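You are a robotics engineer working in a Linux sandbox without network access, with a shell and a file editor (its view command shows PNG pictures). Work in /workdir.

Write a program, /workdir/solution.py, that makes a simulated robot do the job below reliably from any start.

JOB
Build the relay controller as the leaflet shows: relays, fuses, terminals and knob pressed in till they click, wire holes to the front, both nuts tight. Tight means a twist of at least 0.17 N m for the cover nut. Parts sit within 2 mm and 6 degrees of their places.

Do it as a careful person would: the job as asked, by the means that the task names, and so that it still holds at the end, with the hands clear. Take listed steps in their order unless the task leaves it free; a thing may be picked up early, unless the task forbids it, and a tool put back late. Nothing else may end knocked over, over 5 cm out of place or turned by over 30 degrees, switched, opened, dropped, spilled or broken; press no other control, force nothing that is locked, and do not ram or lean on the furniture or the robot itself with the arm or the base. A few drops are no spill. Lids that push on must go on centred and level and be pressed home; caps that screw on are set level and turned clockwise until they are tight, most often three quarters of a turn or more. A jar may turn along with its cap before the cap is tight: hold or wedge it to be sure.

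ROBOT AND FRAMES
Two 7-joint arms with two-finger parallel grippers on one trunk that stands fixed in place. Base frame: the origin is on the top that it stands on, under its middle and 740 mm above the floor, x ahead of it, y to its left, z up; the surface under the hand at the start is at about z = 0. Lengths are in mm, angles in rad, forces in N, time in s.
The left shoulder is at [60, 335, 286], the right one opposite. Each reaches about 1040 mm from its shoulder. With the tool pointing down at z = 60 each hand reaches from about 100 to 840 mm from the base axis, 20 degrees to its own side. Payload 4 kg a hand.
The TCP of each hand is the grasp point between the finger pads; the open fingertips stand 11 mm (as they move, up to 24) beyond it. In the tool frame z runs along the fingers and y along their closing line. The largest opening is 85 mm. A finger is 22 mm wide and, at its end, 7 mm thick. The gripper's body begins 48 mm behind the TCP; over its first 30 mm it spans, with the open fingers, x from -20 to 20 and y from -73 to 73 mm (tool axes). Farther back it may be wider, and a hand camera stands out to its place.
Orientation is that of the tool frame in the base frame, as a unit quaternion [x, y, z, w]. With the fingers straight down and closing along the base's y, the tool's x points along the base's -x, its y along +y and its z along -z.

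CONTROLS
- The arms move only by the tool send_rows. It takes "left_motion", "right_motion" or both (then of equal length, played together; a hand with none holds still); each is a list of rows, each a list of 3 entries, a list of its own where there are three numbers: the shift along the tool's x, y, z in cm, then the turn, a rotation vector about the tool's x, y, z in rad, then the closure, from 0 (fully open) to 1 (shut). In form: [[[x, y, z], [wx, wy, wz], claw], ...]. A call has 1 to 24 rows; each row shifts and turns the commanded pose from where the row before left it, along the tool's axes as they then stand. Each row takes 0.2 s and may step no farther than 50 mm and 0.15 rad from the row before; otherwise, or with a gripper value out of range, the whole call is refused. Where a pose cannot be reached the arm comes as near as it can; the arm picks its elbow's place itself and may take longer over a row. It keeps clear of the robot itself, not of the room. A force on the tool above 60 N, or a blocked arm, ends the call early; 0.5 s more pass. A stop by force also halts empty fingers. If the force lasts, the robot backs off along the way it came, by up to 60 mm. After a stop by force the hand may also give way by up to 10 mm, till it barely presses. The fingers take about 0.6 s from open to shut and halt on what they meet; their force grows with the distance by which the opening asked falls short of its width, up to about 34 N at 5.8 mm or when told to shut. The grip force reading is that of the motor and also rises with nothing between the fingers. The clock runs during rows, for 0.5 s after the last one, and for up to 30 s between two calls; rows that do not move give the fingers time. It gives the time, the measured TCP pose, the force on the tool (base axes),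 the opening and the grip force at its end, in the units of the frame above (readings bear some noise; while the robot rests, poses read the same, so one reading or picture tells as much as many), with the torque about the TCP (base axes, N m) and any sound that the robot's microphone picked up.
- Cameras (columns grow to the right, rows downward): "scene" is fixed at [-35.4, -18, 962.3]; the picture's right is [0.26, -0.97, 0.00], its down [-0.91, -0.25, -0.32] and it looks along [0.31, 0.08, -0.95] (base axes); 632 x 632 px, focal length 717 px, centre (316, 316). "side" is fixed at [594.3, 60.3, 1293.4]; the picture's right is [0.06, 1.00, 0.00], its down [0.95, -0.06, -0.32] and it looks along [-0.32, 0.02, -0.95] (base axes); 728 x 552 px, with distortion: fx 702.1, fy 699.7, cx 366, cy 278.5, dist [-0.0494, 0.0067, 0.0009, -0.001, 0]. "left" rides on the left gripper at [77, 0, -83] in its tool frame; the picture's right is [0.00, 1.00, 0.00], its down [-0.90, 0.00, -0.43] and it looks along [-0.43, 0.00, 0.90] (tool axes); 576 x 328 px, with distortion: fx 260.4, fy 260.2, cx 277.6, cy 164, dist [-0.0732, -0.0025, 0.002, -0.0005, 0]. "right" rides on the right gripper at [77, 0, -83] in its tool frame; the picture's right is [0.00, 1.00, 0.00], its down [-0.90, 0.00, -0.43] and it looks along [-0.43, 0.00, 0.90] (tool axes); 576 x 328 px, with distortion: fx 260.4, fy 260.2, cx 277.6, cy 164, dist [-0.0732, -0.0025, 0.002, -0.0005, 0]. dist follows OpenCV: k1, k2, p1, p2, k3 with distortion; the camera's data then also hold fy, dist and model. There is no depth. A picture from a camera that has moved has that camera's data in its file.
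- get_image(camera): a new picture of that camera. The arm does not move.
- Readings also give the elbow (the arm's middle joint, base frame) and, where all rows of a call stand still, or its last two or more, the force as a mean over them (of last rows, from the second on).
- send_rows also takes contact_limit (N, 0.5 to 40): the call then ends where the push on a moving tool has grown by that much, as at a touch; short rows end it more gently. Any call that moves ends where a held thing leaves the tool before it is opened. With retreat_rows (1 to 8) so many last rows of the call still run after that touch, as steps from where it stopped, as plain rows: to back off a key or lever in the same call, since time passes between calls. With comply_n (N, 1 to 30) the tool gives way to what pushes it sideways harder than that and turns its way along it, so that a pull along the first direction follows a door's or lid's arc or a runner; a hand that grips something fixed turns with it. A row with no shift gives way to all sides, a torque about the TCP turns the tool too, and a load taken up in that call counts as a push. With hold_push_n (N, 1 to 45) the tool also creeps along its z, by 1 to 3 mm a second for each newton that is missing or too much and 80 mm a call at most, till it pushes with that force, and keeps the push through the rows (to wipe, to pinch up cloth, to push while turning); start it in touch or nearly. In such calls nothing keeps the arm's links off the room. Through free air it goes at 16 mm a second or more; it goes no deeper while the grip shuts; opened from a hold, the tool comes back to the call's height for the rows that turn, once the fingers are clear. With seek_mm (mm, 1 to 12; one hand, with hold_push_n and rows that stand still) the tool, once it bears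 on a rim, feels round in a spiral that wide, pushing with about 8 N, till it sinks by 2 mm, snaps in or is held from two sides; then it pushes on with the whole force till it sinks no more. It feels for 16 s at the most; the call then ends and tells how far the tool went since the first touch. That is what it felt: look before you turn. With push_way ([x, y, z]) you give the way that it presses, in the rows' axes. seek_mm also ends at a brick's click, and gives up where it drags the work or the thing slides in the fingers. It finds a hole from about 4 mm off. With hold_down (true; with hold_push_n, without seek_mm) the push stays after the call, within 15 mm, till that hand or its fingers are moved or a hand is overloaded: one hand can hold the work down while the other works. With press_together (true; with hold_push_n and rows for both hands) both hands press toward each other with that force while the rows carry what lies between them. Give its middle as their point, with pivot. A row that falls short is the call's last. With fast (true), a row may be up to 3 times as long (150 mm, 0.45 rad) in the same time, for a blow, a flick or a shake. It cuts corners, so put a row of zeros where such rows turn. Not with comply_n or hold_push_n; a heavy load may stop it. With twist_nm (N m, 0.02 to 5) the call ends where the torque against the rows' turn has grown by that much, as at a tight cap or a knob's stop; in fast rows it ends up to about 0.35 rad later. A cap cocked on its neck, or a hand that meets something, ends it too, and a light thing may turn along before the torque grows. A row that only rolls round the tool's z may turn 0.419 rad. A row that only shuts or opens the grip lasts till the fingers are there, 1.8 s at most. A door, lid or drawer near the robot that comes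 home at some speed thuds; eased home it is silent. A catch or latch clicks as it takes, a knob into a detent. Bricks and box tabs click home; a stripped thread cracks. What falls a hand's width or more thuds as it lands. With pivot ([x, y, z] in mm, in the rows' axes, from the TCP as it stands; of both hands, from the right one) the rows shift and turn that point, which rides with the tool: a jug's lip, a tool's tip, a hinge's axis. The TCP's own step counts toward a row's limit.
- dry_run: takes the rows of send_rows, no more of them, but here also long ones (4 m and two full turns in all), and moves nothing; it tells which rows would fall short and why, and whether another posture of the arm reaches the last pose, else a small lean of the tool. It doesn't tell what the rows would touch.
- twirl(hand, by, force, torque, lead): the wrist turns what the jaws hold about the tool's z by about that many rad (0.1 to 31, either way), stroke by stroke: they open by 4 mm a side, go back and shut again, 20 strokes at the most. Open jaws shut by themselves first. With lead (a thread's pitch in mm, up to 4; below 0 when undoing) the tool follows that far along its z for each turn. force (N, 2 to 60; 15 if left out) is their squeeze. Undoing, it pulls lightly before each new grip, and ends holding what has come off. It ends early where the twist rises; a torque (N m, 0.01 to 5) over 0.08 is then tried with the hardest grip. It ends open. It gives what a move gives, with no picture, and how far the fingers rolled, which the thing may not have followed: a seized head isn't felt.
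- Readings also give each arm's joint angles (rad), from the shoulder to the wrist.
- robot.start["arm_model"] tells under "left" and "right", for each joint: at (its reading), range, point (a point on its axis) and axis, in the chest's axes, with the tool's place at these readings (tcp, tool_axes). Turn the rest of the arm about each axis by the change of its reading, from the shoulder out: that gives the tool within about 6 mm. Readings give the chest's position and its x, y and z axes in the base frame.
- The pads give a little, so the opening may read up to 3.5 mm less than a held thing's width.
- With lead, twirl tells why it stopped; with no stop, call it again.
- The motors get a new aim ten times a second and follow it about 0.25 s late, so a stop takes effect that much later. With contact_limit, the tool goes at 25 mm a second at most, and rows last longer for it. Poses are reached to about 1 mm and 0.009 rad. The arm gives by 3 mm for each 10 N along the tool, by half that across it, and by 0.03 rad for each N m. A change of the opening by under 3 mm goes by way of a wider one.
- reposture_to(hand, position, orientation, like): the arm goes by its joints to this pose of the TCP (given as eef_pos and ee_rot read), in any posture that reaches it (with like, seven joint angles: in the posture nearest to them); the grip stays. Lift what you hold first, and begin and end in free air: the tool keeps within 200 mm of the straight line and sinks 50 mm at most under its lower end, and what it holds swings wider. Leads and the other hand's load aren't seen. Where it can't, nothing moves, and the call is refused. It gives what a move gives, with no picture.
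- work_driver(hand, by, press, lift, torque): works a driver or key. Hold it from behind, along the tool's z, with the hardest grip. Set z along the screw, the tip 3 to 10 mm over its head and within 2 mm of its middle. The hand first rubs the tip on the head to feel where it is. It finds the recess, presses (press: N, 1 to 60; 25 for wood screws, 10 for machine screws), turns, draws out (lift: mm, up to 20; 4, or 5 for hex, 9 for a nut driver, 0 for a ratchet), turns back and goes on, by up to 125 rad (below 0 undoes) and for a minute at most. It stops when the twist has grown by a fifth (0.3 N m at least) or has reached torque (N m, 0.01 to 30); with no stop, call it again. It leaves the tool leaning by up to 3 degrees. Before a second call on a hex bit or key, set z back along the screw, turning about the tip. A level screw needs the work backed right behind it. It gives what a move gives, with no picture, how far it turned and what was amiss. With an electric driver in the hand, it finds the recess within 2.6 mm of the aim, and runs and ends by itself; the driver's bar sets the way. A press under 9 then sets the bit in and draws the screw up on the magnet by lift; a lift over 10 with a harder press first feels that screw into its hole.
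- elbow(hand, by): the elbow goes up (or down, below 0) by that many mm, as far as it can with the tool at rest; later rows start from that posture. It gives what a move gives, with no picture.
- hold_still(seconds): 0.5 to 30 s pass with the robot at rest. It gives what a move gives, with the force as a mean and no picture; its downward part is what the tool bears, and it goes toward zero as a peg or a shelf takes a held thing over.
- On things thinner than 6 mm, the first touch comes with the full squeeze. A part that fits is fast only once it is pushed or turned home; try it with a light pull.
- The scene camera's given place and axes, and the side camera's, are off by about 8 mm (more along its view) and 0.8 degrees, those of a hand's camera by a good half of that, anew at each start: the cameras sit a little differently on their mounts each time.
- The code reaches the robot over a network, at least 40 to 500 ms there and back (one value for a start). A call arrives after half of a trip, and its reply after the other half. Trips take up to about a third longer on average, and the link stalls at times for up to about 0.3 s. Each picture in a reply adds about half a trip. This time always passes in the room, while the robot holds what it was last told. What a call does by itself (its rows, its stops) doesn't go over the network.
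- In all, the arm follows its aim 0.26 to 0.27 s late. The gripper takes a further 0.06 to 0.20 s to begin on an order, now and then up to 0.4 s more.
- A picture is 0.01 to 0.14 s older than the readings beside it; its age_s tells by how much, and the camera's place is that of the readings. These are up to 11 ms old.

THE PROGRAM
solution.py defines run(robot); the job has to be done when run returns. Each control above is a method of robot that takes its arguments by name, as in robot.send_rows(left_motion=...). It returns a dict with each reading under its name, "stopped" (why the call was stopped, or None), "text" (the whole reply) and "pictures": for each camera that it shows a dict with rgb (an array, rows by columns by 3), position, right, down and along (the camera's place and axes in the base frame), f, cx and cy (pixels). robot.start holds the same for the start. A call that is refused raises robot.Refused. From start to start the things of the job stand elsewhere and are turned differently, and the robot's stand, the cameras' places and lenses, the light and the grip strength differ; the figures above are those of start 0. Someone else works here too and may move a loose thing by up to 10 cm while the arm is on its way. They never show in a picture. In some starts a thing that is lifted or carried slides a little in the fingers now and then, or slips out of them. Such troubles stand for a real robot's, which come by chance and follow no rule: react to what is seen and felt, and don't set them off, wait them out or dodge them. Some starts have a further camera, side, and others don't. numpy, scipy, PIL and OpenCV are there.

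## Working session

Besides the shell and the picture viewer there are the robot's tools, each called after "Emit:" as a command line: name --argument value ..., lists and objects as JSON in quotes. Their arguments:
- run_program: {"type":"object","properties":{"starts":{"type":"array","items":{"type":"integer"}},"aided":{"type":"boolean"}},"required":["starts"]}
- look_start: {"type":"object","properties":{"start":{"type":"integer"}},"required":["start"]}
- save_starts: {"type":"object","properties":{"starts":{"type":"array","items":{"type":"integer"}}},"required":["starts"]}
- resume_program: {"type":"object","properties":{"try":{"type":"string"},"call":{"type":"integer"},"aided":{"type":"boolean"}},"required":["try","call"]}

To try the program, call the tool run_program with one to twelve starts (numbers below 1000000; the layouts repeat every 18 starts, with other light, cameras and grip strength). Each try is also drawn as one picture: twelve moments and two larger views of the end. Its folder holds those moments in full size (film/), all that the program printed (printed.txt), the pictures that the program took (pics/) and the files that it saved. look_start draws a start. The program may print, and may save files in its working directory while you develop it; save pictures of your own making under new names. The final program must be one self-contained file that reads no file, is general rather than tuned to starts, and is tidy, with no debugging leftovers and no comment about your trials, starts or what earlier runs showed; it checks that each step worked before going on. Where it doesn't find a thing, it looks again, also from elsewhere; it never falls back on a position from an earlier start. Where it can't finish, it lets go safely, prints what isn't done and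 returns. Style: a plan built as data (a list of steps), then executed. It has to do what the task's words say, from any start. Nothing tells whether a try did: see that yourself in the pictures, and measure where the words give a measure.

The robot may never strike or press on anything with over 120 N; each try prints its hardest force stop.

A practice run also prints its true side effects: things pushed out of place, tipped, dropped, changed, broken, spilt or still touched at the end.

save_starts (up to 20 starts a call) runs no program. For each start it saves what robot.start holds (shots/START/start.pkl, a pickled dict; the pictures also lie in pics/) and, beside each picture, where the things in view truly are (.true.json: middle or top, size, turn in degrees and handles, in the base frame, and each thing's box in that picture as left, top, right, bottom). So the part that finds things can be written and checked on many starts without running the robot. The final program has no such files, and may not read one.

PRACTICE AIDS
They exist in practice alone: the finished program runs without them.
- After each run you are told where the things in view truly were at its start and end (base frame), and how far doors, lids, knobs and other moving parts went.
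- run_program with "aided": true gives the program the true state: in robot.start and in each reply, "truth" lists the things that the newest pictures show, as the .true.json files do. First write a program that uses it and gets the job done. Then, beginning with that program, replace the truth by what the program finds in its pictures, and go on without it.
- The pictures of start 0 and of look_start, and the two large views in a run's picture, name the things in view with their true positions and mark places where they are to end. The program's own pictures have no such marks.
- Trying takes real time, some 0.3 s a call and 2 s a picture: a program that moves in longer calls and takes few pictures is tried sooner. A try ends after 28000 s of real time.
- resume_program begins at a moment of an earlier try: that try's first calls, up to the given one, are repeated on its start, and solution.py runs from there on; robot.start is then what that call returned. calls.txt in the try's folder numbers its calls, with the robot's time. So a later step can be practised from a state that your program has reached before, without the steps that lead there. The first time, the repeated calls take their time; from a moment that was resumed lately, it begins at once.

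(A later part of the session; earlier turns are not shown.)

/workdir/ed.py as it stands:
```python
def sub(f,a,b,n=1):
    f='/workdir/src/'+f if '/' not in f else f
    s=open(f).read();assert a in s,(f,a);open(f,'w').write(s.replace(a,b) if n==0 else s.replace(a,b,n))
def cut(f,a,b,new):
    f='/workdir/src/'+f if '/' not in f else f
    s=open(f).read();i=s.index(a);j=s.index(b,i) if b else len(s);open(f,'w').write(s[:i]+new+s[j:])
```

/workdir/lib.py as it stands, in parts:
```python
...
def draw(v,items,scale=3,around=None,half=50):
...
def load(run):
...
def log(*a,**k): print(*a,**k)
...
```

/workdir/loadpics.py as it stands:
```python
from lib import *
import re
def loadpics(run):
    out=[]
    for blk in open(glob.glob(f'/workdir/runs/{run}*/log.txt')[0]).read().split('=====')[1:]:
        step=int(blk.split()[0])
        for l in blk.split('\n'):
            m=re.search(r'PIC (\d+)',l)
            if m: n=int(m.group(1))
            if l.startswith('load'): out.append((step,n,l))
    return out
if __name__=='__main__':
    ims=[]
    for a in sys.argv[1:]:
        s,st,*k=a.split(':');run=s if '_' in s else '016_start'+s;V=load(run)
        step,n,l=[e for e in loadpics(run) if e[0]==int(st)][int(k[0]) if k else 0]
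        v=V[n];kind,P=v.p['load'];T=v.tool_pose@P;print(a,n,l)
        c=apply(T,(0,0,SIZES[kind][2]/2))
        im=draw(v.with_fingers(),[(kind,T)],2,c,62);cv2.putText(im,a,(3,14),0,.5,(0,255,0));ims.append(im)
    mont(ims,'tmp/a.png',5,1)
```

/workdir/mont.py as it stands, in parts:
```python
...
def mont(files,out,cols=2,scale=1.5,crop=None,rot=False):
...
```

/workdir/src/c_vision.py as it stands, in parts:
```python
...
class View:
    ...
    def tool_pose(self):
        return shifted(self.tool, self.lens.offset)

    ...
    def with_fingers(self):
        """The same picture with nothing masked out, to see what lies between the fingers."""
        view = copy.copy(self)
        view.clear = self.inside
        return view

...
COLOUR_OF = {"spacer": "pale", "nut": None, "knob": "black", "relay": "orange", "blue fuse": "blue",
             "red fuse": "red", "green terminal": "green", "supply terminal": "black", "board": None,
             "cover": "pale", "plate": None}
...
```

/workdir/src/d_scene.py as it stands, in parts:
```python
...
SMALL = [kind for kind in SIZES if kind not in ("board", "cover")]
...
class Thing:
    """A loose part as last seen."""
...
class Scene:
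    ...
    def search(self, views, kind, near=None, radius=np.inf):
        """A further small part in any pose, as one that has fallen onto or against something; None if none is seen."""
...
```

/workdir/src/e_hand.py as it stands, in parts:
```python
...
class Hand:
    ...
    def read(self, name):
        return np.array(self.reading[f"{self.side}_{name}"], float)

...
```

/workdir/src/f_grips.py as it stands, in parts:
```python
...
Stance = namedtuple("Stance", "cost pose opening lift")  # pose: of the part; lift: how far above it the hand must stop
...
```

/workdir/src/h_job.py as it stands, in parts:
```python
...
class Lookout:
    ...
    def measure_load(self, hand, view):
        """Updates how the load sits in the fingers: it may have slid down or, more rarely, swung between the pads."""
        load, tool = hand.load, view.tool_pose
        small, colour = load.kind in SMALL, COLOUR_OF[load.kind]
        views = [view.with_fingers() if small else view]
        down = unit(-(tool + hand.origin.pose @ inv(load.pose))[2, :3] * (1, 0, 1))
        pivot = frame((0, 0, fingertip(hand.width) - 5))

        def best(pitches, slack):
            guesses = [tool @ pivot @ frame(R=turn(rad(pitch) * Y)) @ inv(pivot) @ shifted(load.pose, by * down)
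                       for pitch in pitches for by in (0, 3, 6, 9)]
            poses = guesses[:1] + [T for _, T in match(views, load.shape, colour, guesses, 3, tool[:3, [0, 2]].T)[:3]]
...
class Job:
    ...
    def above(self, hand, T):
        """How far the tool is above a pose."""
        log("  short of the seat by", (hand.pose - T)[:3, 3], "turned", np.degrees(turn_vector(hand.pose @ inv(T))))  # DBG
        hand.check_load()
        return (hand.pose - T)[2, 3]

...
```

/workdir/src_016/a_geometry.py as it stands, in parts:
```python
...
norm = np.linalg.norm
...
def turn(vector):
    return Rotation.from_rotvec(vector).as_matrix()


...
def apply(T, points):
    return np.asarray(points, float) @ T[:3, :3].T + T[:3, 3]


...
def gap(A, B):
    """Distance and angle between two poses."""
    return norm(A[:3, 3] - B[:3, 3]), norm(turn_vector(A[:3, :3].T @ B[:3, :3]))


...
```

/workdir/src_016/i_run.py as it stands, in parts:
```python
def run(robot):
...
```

View /workdir/tmp/a.png

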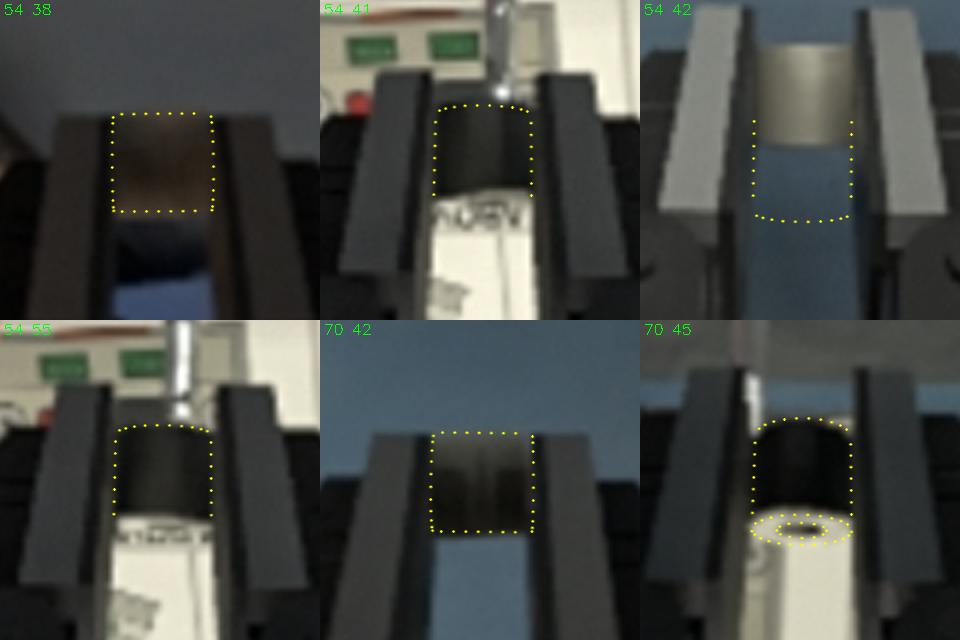

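```bash
cd /workdir && python3 - <<'E'
from ed import *
sub('h_job.py','small, colour = load.kind in SMALL, COLOUR_OF[load.kind]','small, colour = load.kind in SMALL, None if load.kind == "spacer" else COLOUR_OF[load.kind]')
E
cat > load_off.py <<'E'
from loadpics import *
import lib,re
from multiprocessing import Pool
def f(run):
    V=load(run);job=Job(FakeRobot);out=[];n_ok=0
    L=open(glob.glob(f'runs/{run}*/log.txt')[0]).read().split('\n')
    for step,n,l in loadpics(run):
        v=V[n];kind,P=v.p['load'];buf=[];lib.log=lambda *a,**k:buf.append(' '.join(map(str,a)))
        class H: load=Thing(kind,P);width=v.opening;origin=Stance(0,v.tool_pose@P,0,0)
        job.lookout.measure_load(H,v)
        d=(v.tool_pose@H.load.pose-v.tool_pose@P)[:3,3];a=np.degrees(gap(H.load.pose,P)[1])
        i=next(i for i,x in enumerate(L) if x.endswith('PIC %d'%n));sh=[re.search(r'\[.*?\]',x).group(0).split()[-1].strip(']') for x in L[i:i+22] if 'short of' in x][:2]
        if norm(d)>(0 if kind in SMALL else 2) or a>2.5: out.append('%s s%d p%d %s d %s %.1f | %s | touch %s'%(run[-2:],step,n,kind,d.round(1),a,re.sub(r'slide \[.*?\]|turn.*|load \D*','',' '.join(buf)),sh))
        else: n_ok+=1
    return '\n'.join(out+['%s unchanged %d'%(run,n_ok)])
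if __name__=='__main__':
    for o in Pool(2).imap(f,sys.argv[1:]): print(o,flush=True)
E
time python3 load_off.py $(ls runs | grep 016_ | grep -v 68)
```

```text
multiprocessing.pool.RemoteTraceback: 
"""
Traceback (most recent call last):
  File "/workdir/load_off.py", line 10, in f
    job.lookout.measure_load(H,v)
    ~~~~~~~~~~~~~~~~~~~~~~~~^^^^^
  File "/workdir/src/h_job.py", line 184, in measure_load
    log("load", load.kind, "%.2f swung %.2f %.1f" % (score, swung_score, np.degrees(turn_vector(swung @ inv(load.pose))[1])), "SWUNG" * has_swung, end=" ")  # DBG
                                                                                                                              ~~~~~~~~^~~~~~~~~~~
TypeError: can't multiply sequence by non-int of type 'numpy.bool'
"""

The above exception was the direct cause of the following exception:

Traceback (most recent call last):
  File "/workdir/load_off.py", line 17, in <module>
    for o in Pool(2).imap(f,sys.argv[1:]): print(o,flush=True)
             ~~~~~~~~~~~~^^^^^^^^^^^^^^^^
TypeError: can't multiply sequence by non-int of type 'numpy.bool'

real	0m1.453s
user	0m1.338s
sys	0m0.453s
```

```bash
cd /workdir && sed -i 's/"SWUNG" \* has_swung/"SWUNG" * bool(has_swung)/' src/h_job.py && time python3 load_off.py $(ls runs | grep 016_ | grep -v 68)
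```

```text
54 s3 p42 spacer d [ 4.3 -2.7 -1.2] 18.7 | 0.36 swung 0.55 -18.7 SWUNG  across -4.78 along 0.12  | touch []
54 s5 p64 relay d [ 0.  -0.  -3.1] 0.0 | 0.81 swung 0.76 -3.0   across 1.76 along 7.10  | touch ['6.99', '0.99']
016_start54 unchanged 16
55 s7 p51 relay d [ 0.  -0.  -5.7] 0.0 | 0.81 swung 0.80 -1.1   across 3.18 along 9.22  | touch ['6.08', '-0.32']
016_start55 unchanged 16
016_start57 unchanged 18
016_start58 unchanged 20
016_start59 unchanged 12
016_start65 unchanged 4
016_start66 unchanged 17
016_start67 unchanged 18
016_start69 unchanged 16
016_start70 unchanged 19
71 s4 p41 board d [ 0.2  0.1 -2.8] 2.2 | 0.64 swung 0.57 -3.6   across 1.74 along 2.15  | touch []
71 s4 p42 board d [-0.2 -0.1 -2. ] 2.9 | 0.64 swung 0.66 -2.9 SWUNG  across 1.26 along 1.58  | touch []
016_start71 unchanged 17
real	0m22.678s
user	0m37.693s
sys	0m3.417s
```

```bash
cd /workdir && for s in 59 67; do awk '/TROUBLE/{f=1} f' runs/016_start$s/log.txt | grep -vE '^   #[0-9]+ [lr] t|^seen [^bn]|short|^base|^contr' | awk '/PIC/{printf "%s%s ", $2,$4; next}{print}' | cut -c1-260 | head -14; done
```

```text
TROUBLE spacer the spacer is no longer where it was
l22 l23 l24 l25 r26 r27 r28 r29 seen board 0.56 [211.47 361.75  17.26] (212.54 361.79 12.89 | yaw 0.9 tilt 13.7)
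seen nut 0.76 [240.    36.54  15.  ] (240.00 36.54 8.00 | yaw -0.0 tilt 0.0)
seen nut 0.72 [240.45 104.39  15.  ] (240.45 104.39 8.00 | yaw -0.0 tilt 0.0)
seen blue fuse 0.70 [ 353.09 -136.36   18.5 ] (350.38 -124.16 18.50 | yaw -77.5 tilt 90.0)
carry True left 2.18 (-0.0 0.0 27.0 | yaw 0.0 tilt 0.0) w12 c1.06 at (253.7 -30.5 35.0 | yaw 90.0 tilt 0.0) to (366.6 122.4 42.8 | yaw 134.7 tilt 0.0)
l30 l31 found spacer 0.63 (253.17 -31.17 8.00 | yaw 0.0 tilt 0.0) moved [-0.51 -0.65  0.  ]
carry True left 2.18 (-0.0 0.0 27.0 | yaw 0.0 tilt 0.0) w12 c1.06 at (253.2 -31.2 35.0 | yaw 90.0 tilt 0.0) to (366.6 122.4 42.8 | yaw 134.7 tilt 0.0)
l32 load spacer [0.58 0.58 0.57 0.58] slide [-0.12  0.17  0.52] across 0.27 along 0.49 turn [ 0.58  1.78 -0.02]
l33 confirm spacer 0.50 [ 0.08 -0.39  0.  ] 0.0
STATE 1 call 87 real 904
===== 1 spacer (36, -52, 0.0)
carry True left 2.29 (4.0 0.0 27.0 | yaw 0.0 tilt 0.0) w12 c1.22 at (199.7 -20.6 27.0 | yaw 180.0 tilt 0.0) to (361.2 17.8 42.8 | yaw 179.7 tilt 0.0)
l34 l35 found spacer 0.66 (203.47 -21.58 -0.00 | yaw -0.0 tilt 0.0) moved [-0.27 -0.98 -0.  ]
TROUBLE blue fuse the blue fuse cannot be fitted the way it is held
l55 load blue fuse [0.27 0.52 0.5  0.49] slide [-2.72  0.07 -3.69] across 4.31 along -1.56 turn [-0.16  4.73  0.69]
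l56 l57 l58 l59 r60 r61 r62 r63 seen nut 0.68 [185.27 150.83  15.  ] (185.27 150.83 8.00 | yaw 0.0 tilt 0.0)
seen nut 0.65 [190.18 204.83  15.  ] (190.18 204.83 8.00 | yaw -0.0 tilt 0.0)
seen blue fuse 0.62 [299.86 -45.3   26.5 ] (299.86 -45.30 14.00 | yaw 7.4 tilt 0.0)
carry True left 0.61 (-0.0 -0.0 40.5 | yaw 90.0 tilt 0.0) w9 c0.00 at (299.9 -45.3 54.5 | yaw 97.4 tilt 0.0) to (323.3 135.3 75.7 | yaw 89.5 tilt 0.0)
l64 l65 found blue fuse 0.63 (298.87 -45.47 14.00 | yaw 2.0 tilt 0.0) moved [-0.99 -0.17  0.  ]
carry True left 0.61 (-0.0 -0.0 40.5 | yaw 90.0 tilt 0.0) w9 c0.00 at (298.9 -45.5 54.5 | yaw 92.0 tilt 0.0) to (323.3 135.3 75.7 | yaw 89.5 tilt 0.0)
l66 load blue fuse [0.54 0.57 0.55 0.52] slide [-1.23  0.03  2.75] across 0.56 along 2.96 turn [ 0.1  -1.07 -0.04]
l67 confirm blue fuse 0.47 [ 0.02 -0.81 -0.  ] 0.4
STATE 9 call 297 real 1745
===== 9 red fuse (36, 0, 19.4)
carry True left 0.55 (-0.0 -4.5 38.1 | yaw 90.0 tilt 10.0) w9 c0.26 at (296.9 11.1 52.1 | yaw 76.5 tilt 10.0) to (322.9 160.4 73.3 | yaw 89.4 tilt 10.0)
l68 l69 found red fuse 0.78 (299.82 15.22 14.00 | yaw -1.4 tilt 0.0) moved [ 1.87 -0.3  -0.  ]
```

```bash
cd /workdir && grep -B3 'TROUBLE' runs/016_start59/log.txt | grep -E 'PIC|TROUBLE' | cut -c1-90 | tr '\n' ' '; echo; awk '/===== 14/,0' runs/016_start67/log.txt | grep -E 'PIC|TROUBLE' | awk '/PIC/{printf "%s%s ", $2,$4; next}{print}' | head -8 | cut -c1-300; python3 summ.py 016_start67 fuse; python3 summ.py 016_start59 fuse; cat > t.py <<'E'
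from loadpics import *
ims=[]
for run,st in (('016_start67',8),('016_start59',8)):
    V=load(run)
    for step,n,l in [e for e in loadpics(run) if e[0]==st]:
        v=V[n];kind,P=v.p['load'];T=v.tool_pose@P
        c=apply(T,(0,0,12));im=draw(v.with_fingers(),[(kind,T)],3,c,60);cv2.putText(im,run[-2:]+' '+str(n),(3,14),0,.5,(0,255,0));ims.append(im)
mont(ims,'tmp/a.png',4,1)
E
python3 t.py
```

```text
   #45 l PIC 20    #47 l PIC 21 TROUBLE spacer the spacer is no longer where it was TROUBLE blue fuse the blue fuse has met something on its way down TROUBLE blue fuse the right arm refuses: it found no way there; nothing moved    #392 r PIC 105    #394 r PIC 106 TROUBLE blue fuse the blue fuse is no longer where it was    #447 r PIC 131    #449 r PIC 132 TROUBLE blue fuse the blue fuse is no longer where it was    #502 r PIC 157    #504 r PIC 158 TROUBLE blue fuse the blue fuse is no longer where it was    #560 r PIC 183    #562 r PIC 184 TROUBLE blue fuse the blue fuse is no longer where it was 
r89 r90 r91 r92 r93 r94 r95 r96 r97 r98 r99 TROUBLE nut the nut has slipped out of the fingers
l100 l101 l102 l103 r104 r105 r106 r107 TROUBLE nut the plate is not in sight
l108 l109 l110 l111 l112 l113 l114 l115 l116 r117 r118 r119 r120 r121 r122 r123 r124 r125 r126 r127 r128 r129 r130 r131 TROUBLE nut no nut is in sight
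l132 l133 l134 l135 l136 l137 l138 l139 l140 r141 r142 r143 r144 r145 r146 r147 r148 r149 r150 r151 r152 r153 r154 r155 TROUBLE nut no nut is in sight
l156 l157 l158 l159 l160 l161 l162 l163 l164 r165 r166 r167 r168 r169 r170 r171 r172 r173 r174 r175 r176 r177 r178 r179 TROUBLE nut no nut is in sight
l180 l181 l182 l183 l184 l185 l186 l187 l188 r189 r190 r191 r192 r193 r194 r195 r196 r197 r198 r199 r200 r201 r202 r203 TROUBLE nut no nut is in sight
67 s8 F0.66 | l  L0 w9 s0.56 a2.51 l-5.25 t-19 (0.0 -1.1 5.4) P18 (-1.4 0.5 4.6) P28 (-0.6 -0.7 -0.4) !!blue fuse the blue fuse cannot be fitted t | l  L0 w9 s0.52 a4.31 l-1.56 t5 F0.63 | l  L0 w9 s0.57 a0.56 l2.96 t-1 (0.1 0.0 4.8) P18 SNAP (0.5 0.4 -1.1) C0.47
67 s9 F0.78 | l  L10 w9 s0.65 a0.24 l2.55 t1 (0.1 -0.1 4.3) P18 SNAP (0.2 0.3 -1.6) C0.61
59 s8 F0.42 | r  L45 w20 s0.54 a3.27 l3.74 t-12 !!blue fuse the blue fuse has met something  | r  L45 w20 s0.59 a3.34 l-5.53 t19 F0.65 | r via L75 w20 s0.60 a0.13 l5.08 t3 !!blue fuse the right arm refuses: it found  F0.52 | l via L90 w20 s0.54 a0.16 l6.55 t-3 !!blue fuse the blue fuse is no longer where !!blue fuse the blue fuse is no longer where !!blue fuse the blue fuse is no longer where !!blue fuse the blue fus
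```

View /workdir/tmp/a.png

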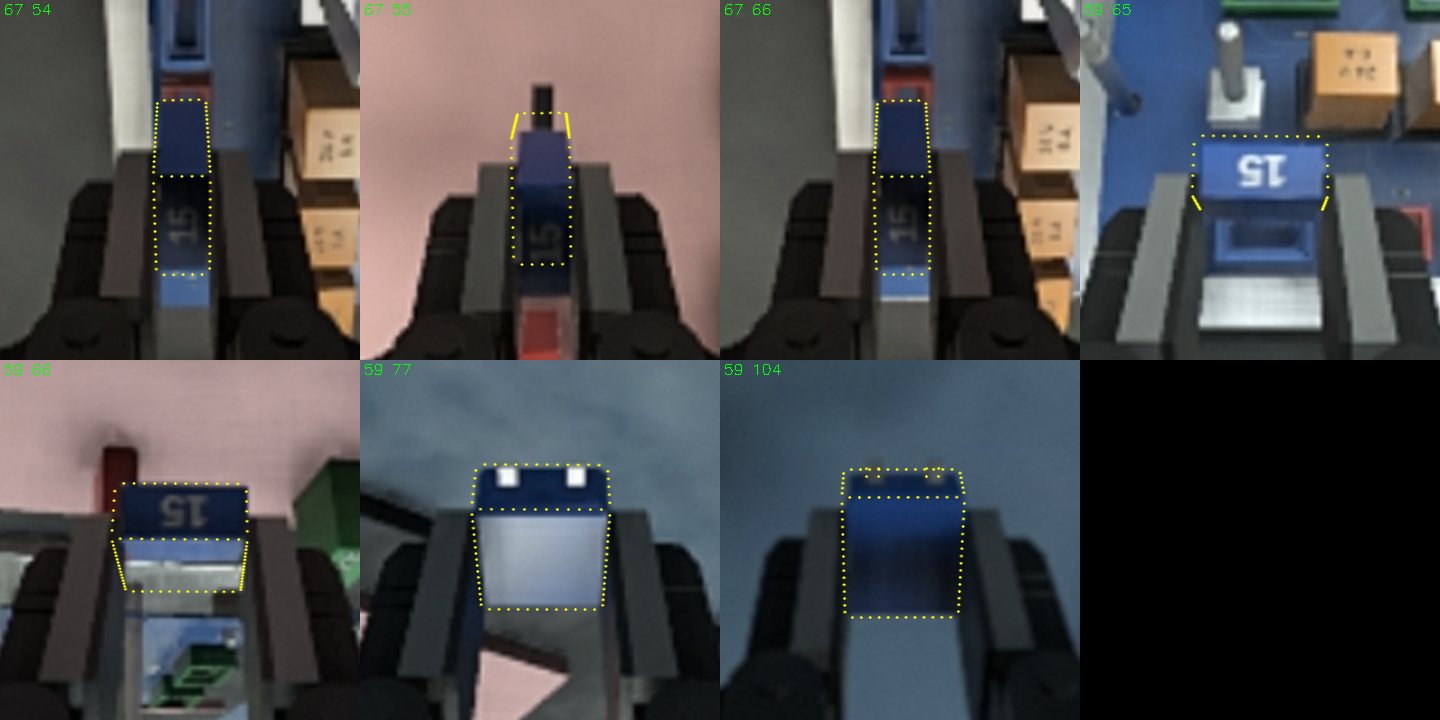

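```bash
cd /workdir; ls; wc -l src/*; cat build.sh; cat ed.py
```

```text
__pycache__
build.sh
dev.py
dims2.py
dims3.py
dims4.py
ed.py
explore_base.py
lib.py
load_off.py
loadpics.py
main_dev.py
mont.py
pics
res.sh
runs
shots
show.sh
solution.py
src
src_016
start0
summ.py
survey_dims.py
survey_off.py
t.py
t2.py
tmp
truth_tab.py
   105 src/a_geometry.py
   222 src/b_models.py
   286 src/c_vision.py
   367 src/d_scene.py
   241 src/e_hand.py
   143 src/f_grips.py
    18 src/g_plan.py
   497 src/h_job.py
    12 src/i_run.py
   104 src/v0.py
    42 src/x_debug.py
  2037 total
#!/bin/bash
# build.sh [main]  -> solution.py with debug hooks ; build.sh final -> clean
cd /workdir
if [ "$1" = final ]; then cat src/[a-t]_*.py | grep -v '# DBG$' > solution.py
else cat src/[a-t]_*.py src/x_debug.py ${1:-/workdir/main_dev.py} > solution.py; fi
python3 -m py_compile solution.py && wc -l solution.py
def sub(f,a,b,n=1):
    f='/workdir/src/'+f if '/' not in f else f
    s=open(f).read();assert a in s,(f,a);open(f,'w').write(s.replace(a,b) if n==0 else s.replace(a,b,n))
def cut(f,a,b,new):
    f='/workdir/src/'+f if '/' not in f else f
    s=open(f).read();i=s.index(a);j=s.index(b,i) if b else len(s);open(f,'w').write(s[:i]+new+s[j:])
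```

```bash
cd /workdir; cat src/a_geometry.py src/b_models.py
```

```text
import copy
from collections import namedtuple
from contextlib import suppress
from functools import cached_property, lru_cache

import cv2
import numpy as np
from scipy.spatial import ConvexHull, cKDTree
from scipy.spatial.transform import Rotation

# ---------------------------------------------------------------- geometry

X, Y, Z = np.eye(3)
inv = np.linalg.inv
norm = np.linalg.norm
rad = np.radians


class Trouble(Exception):
    """An attempt at a step has failed; the step may be tried again."""


class Blocked(Trouble):
    """An arm does not get to a pose."""


def unit(v):
    return v / np.sqrt((v * v).sum(-1, keepdims=True) + 1e-18)


def turn(vector):
    return Rotation.from_rotvec(vector).as_matrix()


def turn_vector(R):
    return Rotation.from_matrix(R[:3, :3]).as_rotvec()


def frame(position=(0, 0, 0), R=np.eye(3)):
    T = np.eye(4)
    T[:3, :3] = R
    T[:3, 3] = position
    return T


def level(position, yaw):
    return frame(position, turn(yaw * Z))


def shifted(T, by):
    T = T.copy()
    T[:3, 3] += by
    return T


def apply(T, points):
    return np.asarray(points, float) @ T[:3, :3].T + T[:3, 3]


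def yaw_of(T):
    return np.arctan2(T[1, 0] - T[0, 1], T[0, 0] + T[1, 1])


def tilt_of(T):
    return np.arccos(np.clip(T[2, 2], -1, 1))


def gap(A, B):
    """Distance and angle between two poses."""
    return norm(A[:3, 3] - B[:3, 3]), norm(turn_vector(A[:3, :3].T @ B[:3, :3]))


def swing(a, b):
    """The least rotation that takes direction a to direction b."""
    axis = np.cross(a, b)
    return turn(unit(axis) * np.arctan2(norm(axis), a @ b))


def downward(yaw, lean=0.0):
    """Tool pointing down; at yaw 0 its camera is on the robot's side. Lean lifts the camera."""
    return turn(yaw * Z) @ turn((np.pi + lean) * Y)


def between(A, B, pace, extra=0.0):
    """Poses from A to B, a row apart. The tool turns about the vertical the short way plus extra."""
    spin = yaw_of(B[:3, :3] @ A[:3, :3].T) + extra
    rest = turn_vector(turn(-spin * Z) @ B[:3, :3] @ A[:3, :3].T)
    way = B[:3, 3] - A[:3, 3]
    n = int(np.ceil(max(norm(way) / pace, (abs(spin) + norm(rest)) / 0.145, 1)))
    return [frame(A[:3, 3] + k * way, turn(k * spin * Z) @ turn(k * rest) @ A[:3, :3]) for k in np.arange(1, n + 1) / n]


def skin(solids, step):
    """Points about a step apart all over the surface of convex solids."""
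    points = []
    for solid in solids:
        for triangle in solid[ConvexHull(solid).simplices]:
            first = norm(np.roll(triangle, 1, 0) - np.roll(triangle, -1, 0), axis=1).argmin()
            a, b, c = np.roll(triangle, -first, 0)
            u, v = np.meshgrid(*(np.linspace(0, 1, int(length / step) + 2)
                                 for length in (max(norm(b - a), norm(c - a)), norm(c - b))))
            points.append(a + np.outer(u, b - a) + np.outer(u * v, c - b))
    points = np.vstack(points)
    thinned = points[np.unique(np.round(points / step).astype(int), axis=0, return_index=True)[1]]
    return np.vstack([thinned, *solids])

# ---------------------------------------------------------------- models of the parts
# A part's frame: origin under the middle of its body, x to the controller's back, z up.


class Shape:
    """The edges that a thing shows in pictures, and the boxes and upright rods that it fills."""

    def __init__(self, step=1.5):
        self.step = step
        self.edges = np.zeros((0, 13))  # point, direction, normals of both faces, drawn on one face
        self.boxes, self.rods = [], []

    def line(self, a, b, face, other, drawn=False):
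        a, b = np.array(a, float), np.array(b, float)
        length = norm(b - a)
        n = max(1, int((length - 1) / self.step))
        shares = (0.5 + (np.arange(n) + 0.5) / n * (length - 1)) / length
        rows = [[*(a + k * (b - a)), *unit(b - a), *face, *other, drawn] for k in shares]
        self.edges = np.vstack([self.edges, rows])
        return self

    def patch(self, middle, u, v):
        """A rectangle on a face, given by its two half sides; u x v points out of the face."""
        middle = np.array(middle, float)
        for a, b in ((u, v), (-u, v), (v, u), (-v, u)):
            self.line(middle + a - b, middle + a + b, unit(np.cross(u, v)), unit(a), True)
        return self

    def ring(self, x, y, radius, z, face=Z, drawn=True):
        n = int(np.clip(2 * np.pi * radius / self.step, 8, 36))
        outs = [np.array([np.cos(a), np.sin(a), 0]) for a in np.arange(n) * 2 * np.pi / n]
        rows = [[*(radius * o + (x, y, z)), *np.cross(Z, o), *face, *o, drawn] for o in outs]
        self.edges = np.vstack([self.edges, rows])
        return self

    def box(self, x, y, dx, dy, low, high, foot=True):
        self.boxes.append([[x - dx / 2, y - dy / 2, low], [x + dx / 2, y + dy / 2, high]])
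        half_x, half_y = dx / 2 * X, dy / 2 * Y
        for a, b in ((half_x, half_y), (half_y, -half_x), (-half_x, -half_y), (-half_y, half_x)):
            m = a + (x, y, 0)
            self.line(m - b + high * Z, m + b + high * Z, Z, unit(a))
            if foot:
                self.line(m - b + low * Z, m + b + low * Z, -Z, unit(a))
            if foot and high - low > 5:
                self.line(m + b + low * Z, m + b + high * Z, unit(a), unit(b))
        return self

    def rod(self, x, y, radius, low, high):
        self.rods.append([x, y, radius, low, high])
        return self.ring(x, y, radius, high, Z, False).ring(x, y, radius, low, -Z, False)

    def blades(self, places):
        for x, y in places:
            for face in (X, -X):
                for side in (Y, -Y):
                    self.line(side + (x, y, -4), side + (x, y, 0), face, side, True)
        return self

    def joined(self, other, at):
        """This shape with another one standing at a place in it."""
        both = Shape(self.step)
        both.edges = np.vstack([self.edges, other.edges + np.r_[at, np.zeros(10)]])
        both.boxes = self.boxes + [np.add(box, at) for box in other.boxes]
        both.rods = self.rods + [np.add(rod, [at[0], at[1], 0, at[2], at[2]]) for rod in other.rods]
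        return both

    def hulls(self):
        """The corner points of each solid."""
        around = np.arange(12) * np.pi / 6
        return [corners(*box) for box in self.boxes] + [
            np.array([(x + r * np.cos(a), y + r * np.sin(a), z) for a in around for z in (low, high)])
            for x, y, r, low, high in self.rods]

    def hides(self, eye, points):
        ways = unit(eye - points)
        ways[abs(ways) < 1e-9] = 1e-9
        hidden = np.zeros(len(points), bool)
        for low, high in self.boxes:
            a, b = (np.add(low, 0.05) - points) / ways, (np.add(high, -0.05) - points) / ways
            hidden |= np.maximum(a, b).min(1) > np.maximum(np.minimum(a, b).max(1), 0) + 0.1
        flat = (ways[:, :2] ** 2).sum(1)
        for x, y, r, low, high in self.rods:
            off = points[:, :2] - (x, y)
            mid = -(off * ways[:, :2]).sum(1) / flat
            half = np.sqrt(np.maximum(mid ** 2 - ((off ** 2).sum(1) - (r - 0.05) ** 2) / flat, 0))
            a, b = (low + 0.05 - points[:, 2]) / ways[:, 2], (high - 0.05 - points[:, 2]) / ways[:, 2]
            enter = np.maximum(np.maximum(mid - half, np.minimum(a, b)), 0)
            hidden |= np.minimum(mid + half, np.maximum(a, b)) > enter + 0.1
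        return hidden

    def seen_from(self, eye):
        """Visible edge points, their directions and, on the outline, the outward direction."""
        rows = [self.edges]
        for x, y, r, low, high in self.rods:
            towards = np.arctan2(eye[1] - y, eye[0] - x)
            angle = np.arccos(r / max(np.hypot(eye[0] - x, eye[1] - y), r))
            heights = np.arange(low + 1, high - 0.5, self.step)
            for c, s in ((np.cos(a), np.sin(a)) for a in (towards + angle, towards - angle)):
                row = [x + r * c, y + r * s, 0, 0, 0, 1, np.cos(towards), np.sin(towards), 0, c, s, 0, 2]
                rows.append(row + np.outer(heights, np.arange(13) == 2))
        rows = np.vstack(rows)
        sight = unit(eye - rows[:, :3])
        a, b, drawn = (sight * rows[:, 6:9]).sum(1), (sight * rows[:, 9:12]).sum(1), rows[:, 12]
        near, far = np.maximum(a, b), np.minimum(a, b)
        shown = np.where(drawn > 0, a > 0.15, (near > 0.15) & ((far < 0) | (far > 0.2)))
        shown &= ~self.hides(eye, rows[:, :3])
        outline = (drawn == 2) | ((drawn == 0) & (far < 0))
        across = np.cross(rows[:, 3:6], sight)
        side = np.sign((across * (rows[:, 9:12] + (drawn == 0)[:, None] * rows[:, 6:9])).sum(1))
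        return rows[shown, :3], rows[shown, 3:6], (across * (side * outline)[:, None])[shown]


def corners(low, high):
    return np.array([(x, y, z) for x in (low[0], high[0]) for y in (low[1], high[1]) for z in (low[2], high[2])])


PINS = [(36, 52), (36, -52), (-36, 62), (-36, -62)]
STUDS = [(0, 68), (0, -68)]
SHAFT = (0, -38)
PIN_TOP, STUD_TOP, SHAFT_TOP, SOCKET_TOP, NUT_COLLAR = 19.0, 69.0, 57.0, 9.0, 5.3
SOCKETS = {"relay": [(0, -9), (0, 18), (0, 45)], "blue fuse": [(36, -30)], "red fuse": [(36, 0)],
           "green terminal": [(-35, -26), (-35, 26)], "supply terminal": [(35, 30)]}
SIZES = {"spacer": (12, 12, 12), "nut": (24, 24, 14), "knob": (20.8, 20.8, 16.3), "relay": (16, 20, 29),
         "blue fuse": (9, 20, 25), "red fuse": (9, 20, 25), "green terminal": (14, 28, 26),
         "supply terminal": (14, 16.5, 26), "board": (92, 148, 9), "cover": (104, 160, 58)}
WIRE_HOLES = {"green terminal": (-9.75, -3.25, 3.25, 9.75), "supply terminal": (-3.6, 3.6)}
ROUND = ("spacer", "nut", "knob")


def plate_shape():
    shape = Shape(2.5).box(0, 0, 116, 174, -8, 0, foot=False)
    shape.line((-54, -30, 0), (-54, 30, 0), Z, X, True)
    for x, y in PINS:
        shape.rod(x, y, 2.4, 0, PIN_TOP)
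    for x, y in STUDS:
        shape.rod(x, y, 2.9, 0, STUD_TOP)
    return shape


def board_shape():
    """The board's origin is on its upper face."""
    shape = Shape(2.5).box(0, 0, 92, 148, -1.6, 0, foot=False)
    for places, radius in ((PINS, 2.85), (STUDS, 3.5)):
        for x, y in places:
            shape.ring(x, y, radius, 0)
    for kind, places in SOCKETS.items():
        dx, dy, _ = SIZES[kind]
        for x, y in places:
            shape.box(x, y, dx + 4.7, dy + 4.7, 0, SOCKET_TOP)
    return shape.box(*SHAFT, 14, 14, 0, 12).rod(*SHAFT, 3, 12, SHAFT_TOP)


def cover_shape():
    shape = Shape(3.0).box(0, 0, 104, 160, 0, 28.5).box(0, 0, 45, 160, 28.5, 58)
    shape.patch((0, 16, 58), 15 * X, 33 * Y).ring(*SHAFT, 4, 58)
    for x, y in STUDS:
        shape.ring(x, y, 3.5, 58)
    for kind, places in SOCKETS.items():
        dx, dy, _ = SIZES[kind]
        for x, y in places if kind != "relay" else ():
            shape.patch((x, y, 28.5), (dx / 2 + 1.5) * X, (dy / 2 + 1.5) * Y)
    return shape


def small_shape(kind):
    dx, dy, dz = SIZES[kind]
    if kind in ROUND:
        shape = Shape().rod(0, 0, 6.7, 0, NUT_COLLAR) if kind == "nut" else Shape()
        shape.rod(0, 0, dx / 2, NUT_COLLAR * (kind == "nut"), dz)
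        return shape.ring(0, 0, 7.2 if kind == "knob" else 3, dz).ring(0, 0, 3, 0, -Z)
    shape = Shape().box(0, 0, dx, dy, 0, dz)
    for y in WIRE_HOLES.get(kind, ()):
        shape.patch((-dx / 2, y, 19), 2.4 * Z, 1.9 * Y).ring(1.5, y, 2.1, dz)
    rows = {"relay": (-5, 0, 5), "green terminal": (-7.7, -2.6, 2.6, 7.7), "supply terminal": (-2.6, 2.6)}
    return shape.blades([(x, y) for x in ((-3, 3) if kind == "relay" else (0,)) for y in rows.get(kind, (-5, 5))])


SHAPES = {kind: small_shape(kind) for kind in SIZES if kind not in ("board", "cover")}
SHAPES.update(plate=plate_shape(), board=board_shape(), cover=cover_shape())


@lru_cache(None)
def assembly(fitted):
    """The plate with the fitted parts, given as (kind, place)."""
    shape = SHAPES["plate"]
    for kind, place in fitted:
        shape = shape.joined(SHAPES[kind], place)
    return shape


def fingertip(opening):
    """How far the fingertips stand beyond the TCP."""
    return np.sqrt(57.15 ** 2 - (opening / 2 - 5) ** 2) - 33.15


def gripper_solids(opening):
    """The corner points of the convex pieces of a gripper and its wrist, in the tool frame."""
    tip, inner = fingertip(opening), opening / 2
    outlines = [(11, [(inner, tip), (inner + 7.3, tip), (inner + 7.3, tip - 38), (inner, tip - 38)]),
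                (11, [(inner + 7, tip - 6.5), (inner + 12.5, tip - 6.5), (inner + 12.5, tip - 40), (inner + 7, tip - 40)]),
                (14, [(inner + 1, tip - 38), (inner + 13, tip - 39), (inner + 30, tip - 44), (inner + 31, tip - 55)]),
                (19, [(inner + 1, tip - 42), (inner + 14, tip - 42), (20, -80), (7, -80)]),
                (19, [(inner + 20, tip - 47), (inner + 31, tip - 47), (68, -68), (68, -92), (50, -88)])]
    solids = [np.array([(x, s * y, z) for x in (-half, half) for y, z in outline])
              for half, outline in outlines for s in (1, -1)]
    return solids + [corners((-20, -36, -80), (20, 36, -48)), corners((-40, -42, -150), (40, 42, -80)),
                     corners((-58, -20, -125), (-38, 20, -78)), corners((38, -17, -120), (98, 17, -80)),
                     corners((-48, -48, -360), (48, 48, -150))]


@lru_cache(None)
def gripper_skin(opening):
    """Surface points of the fingers, and of the rest of the gripper."""
    solids = gripper_solids(opening)
    return skin(solids[:10], 3), np.vstack([skin(solids[10:-1], 8), skin(solids[-1:], 20)])


@lru_cache(None)
def shape_skin(shape, step):
    return skin(shape.hulls(), step)
```

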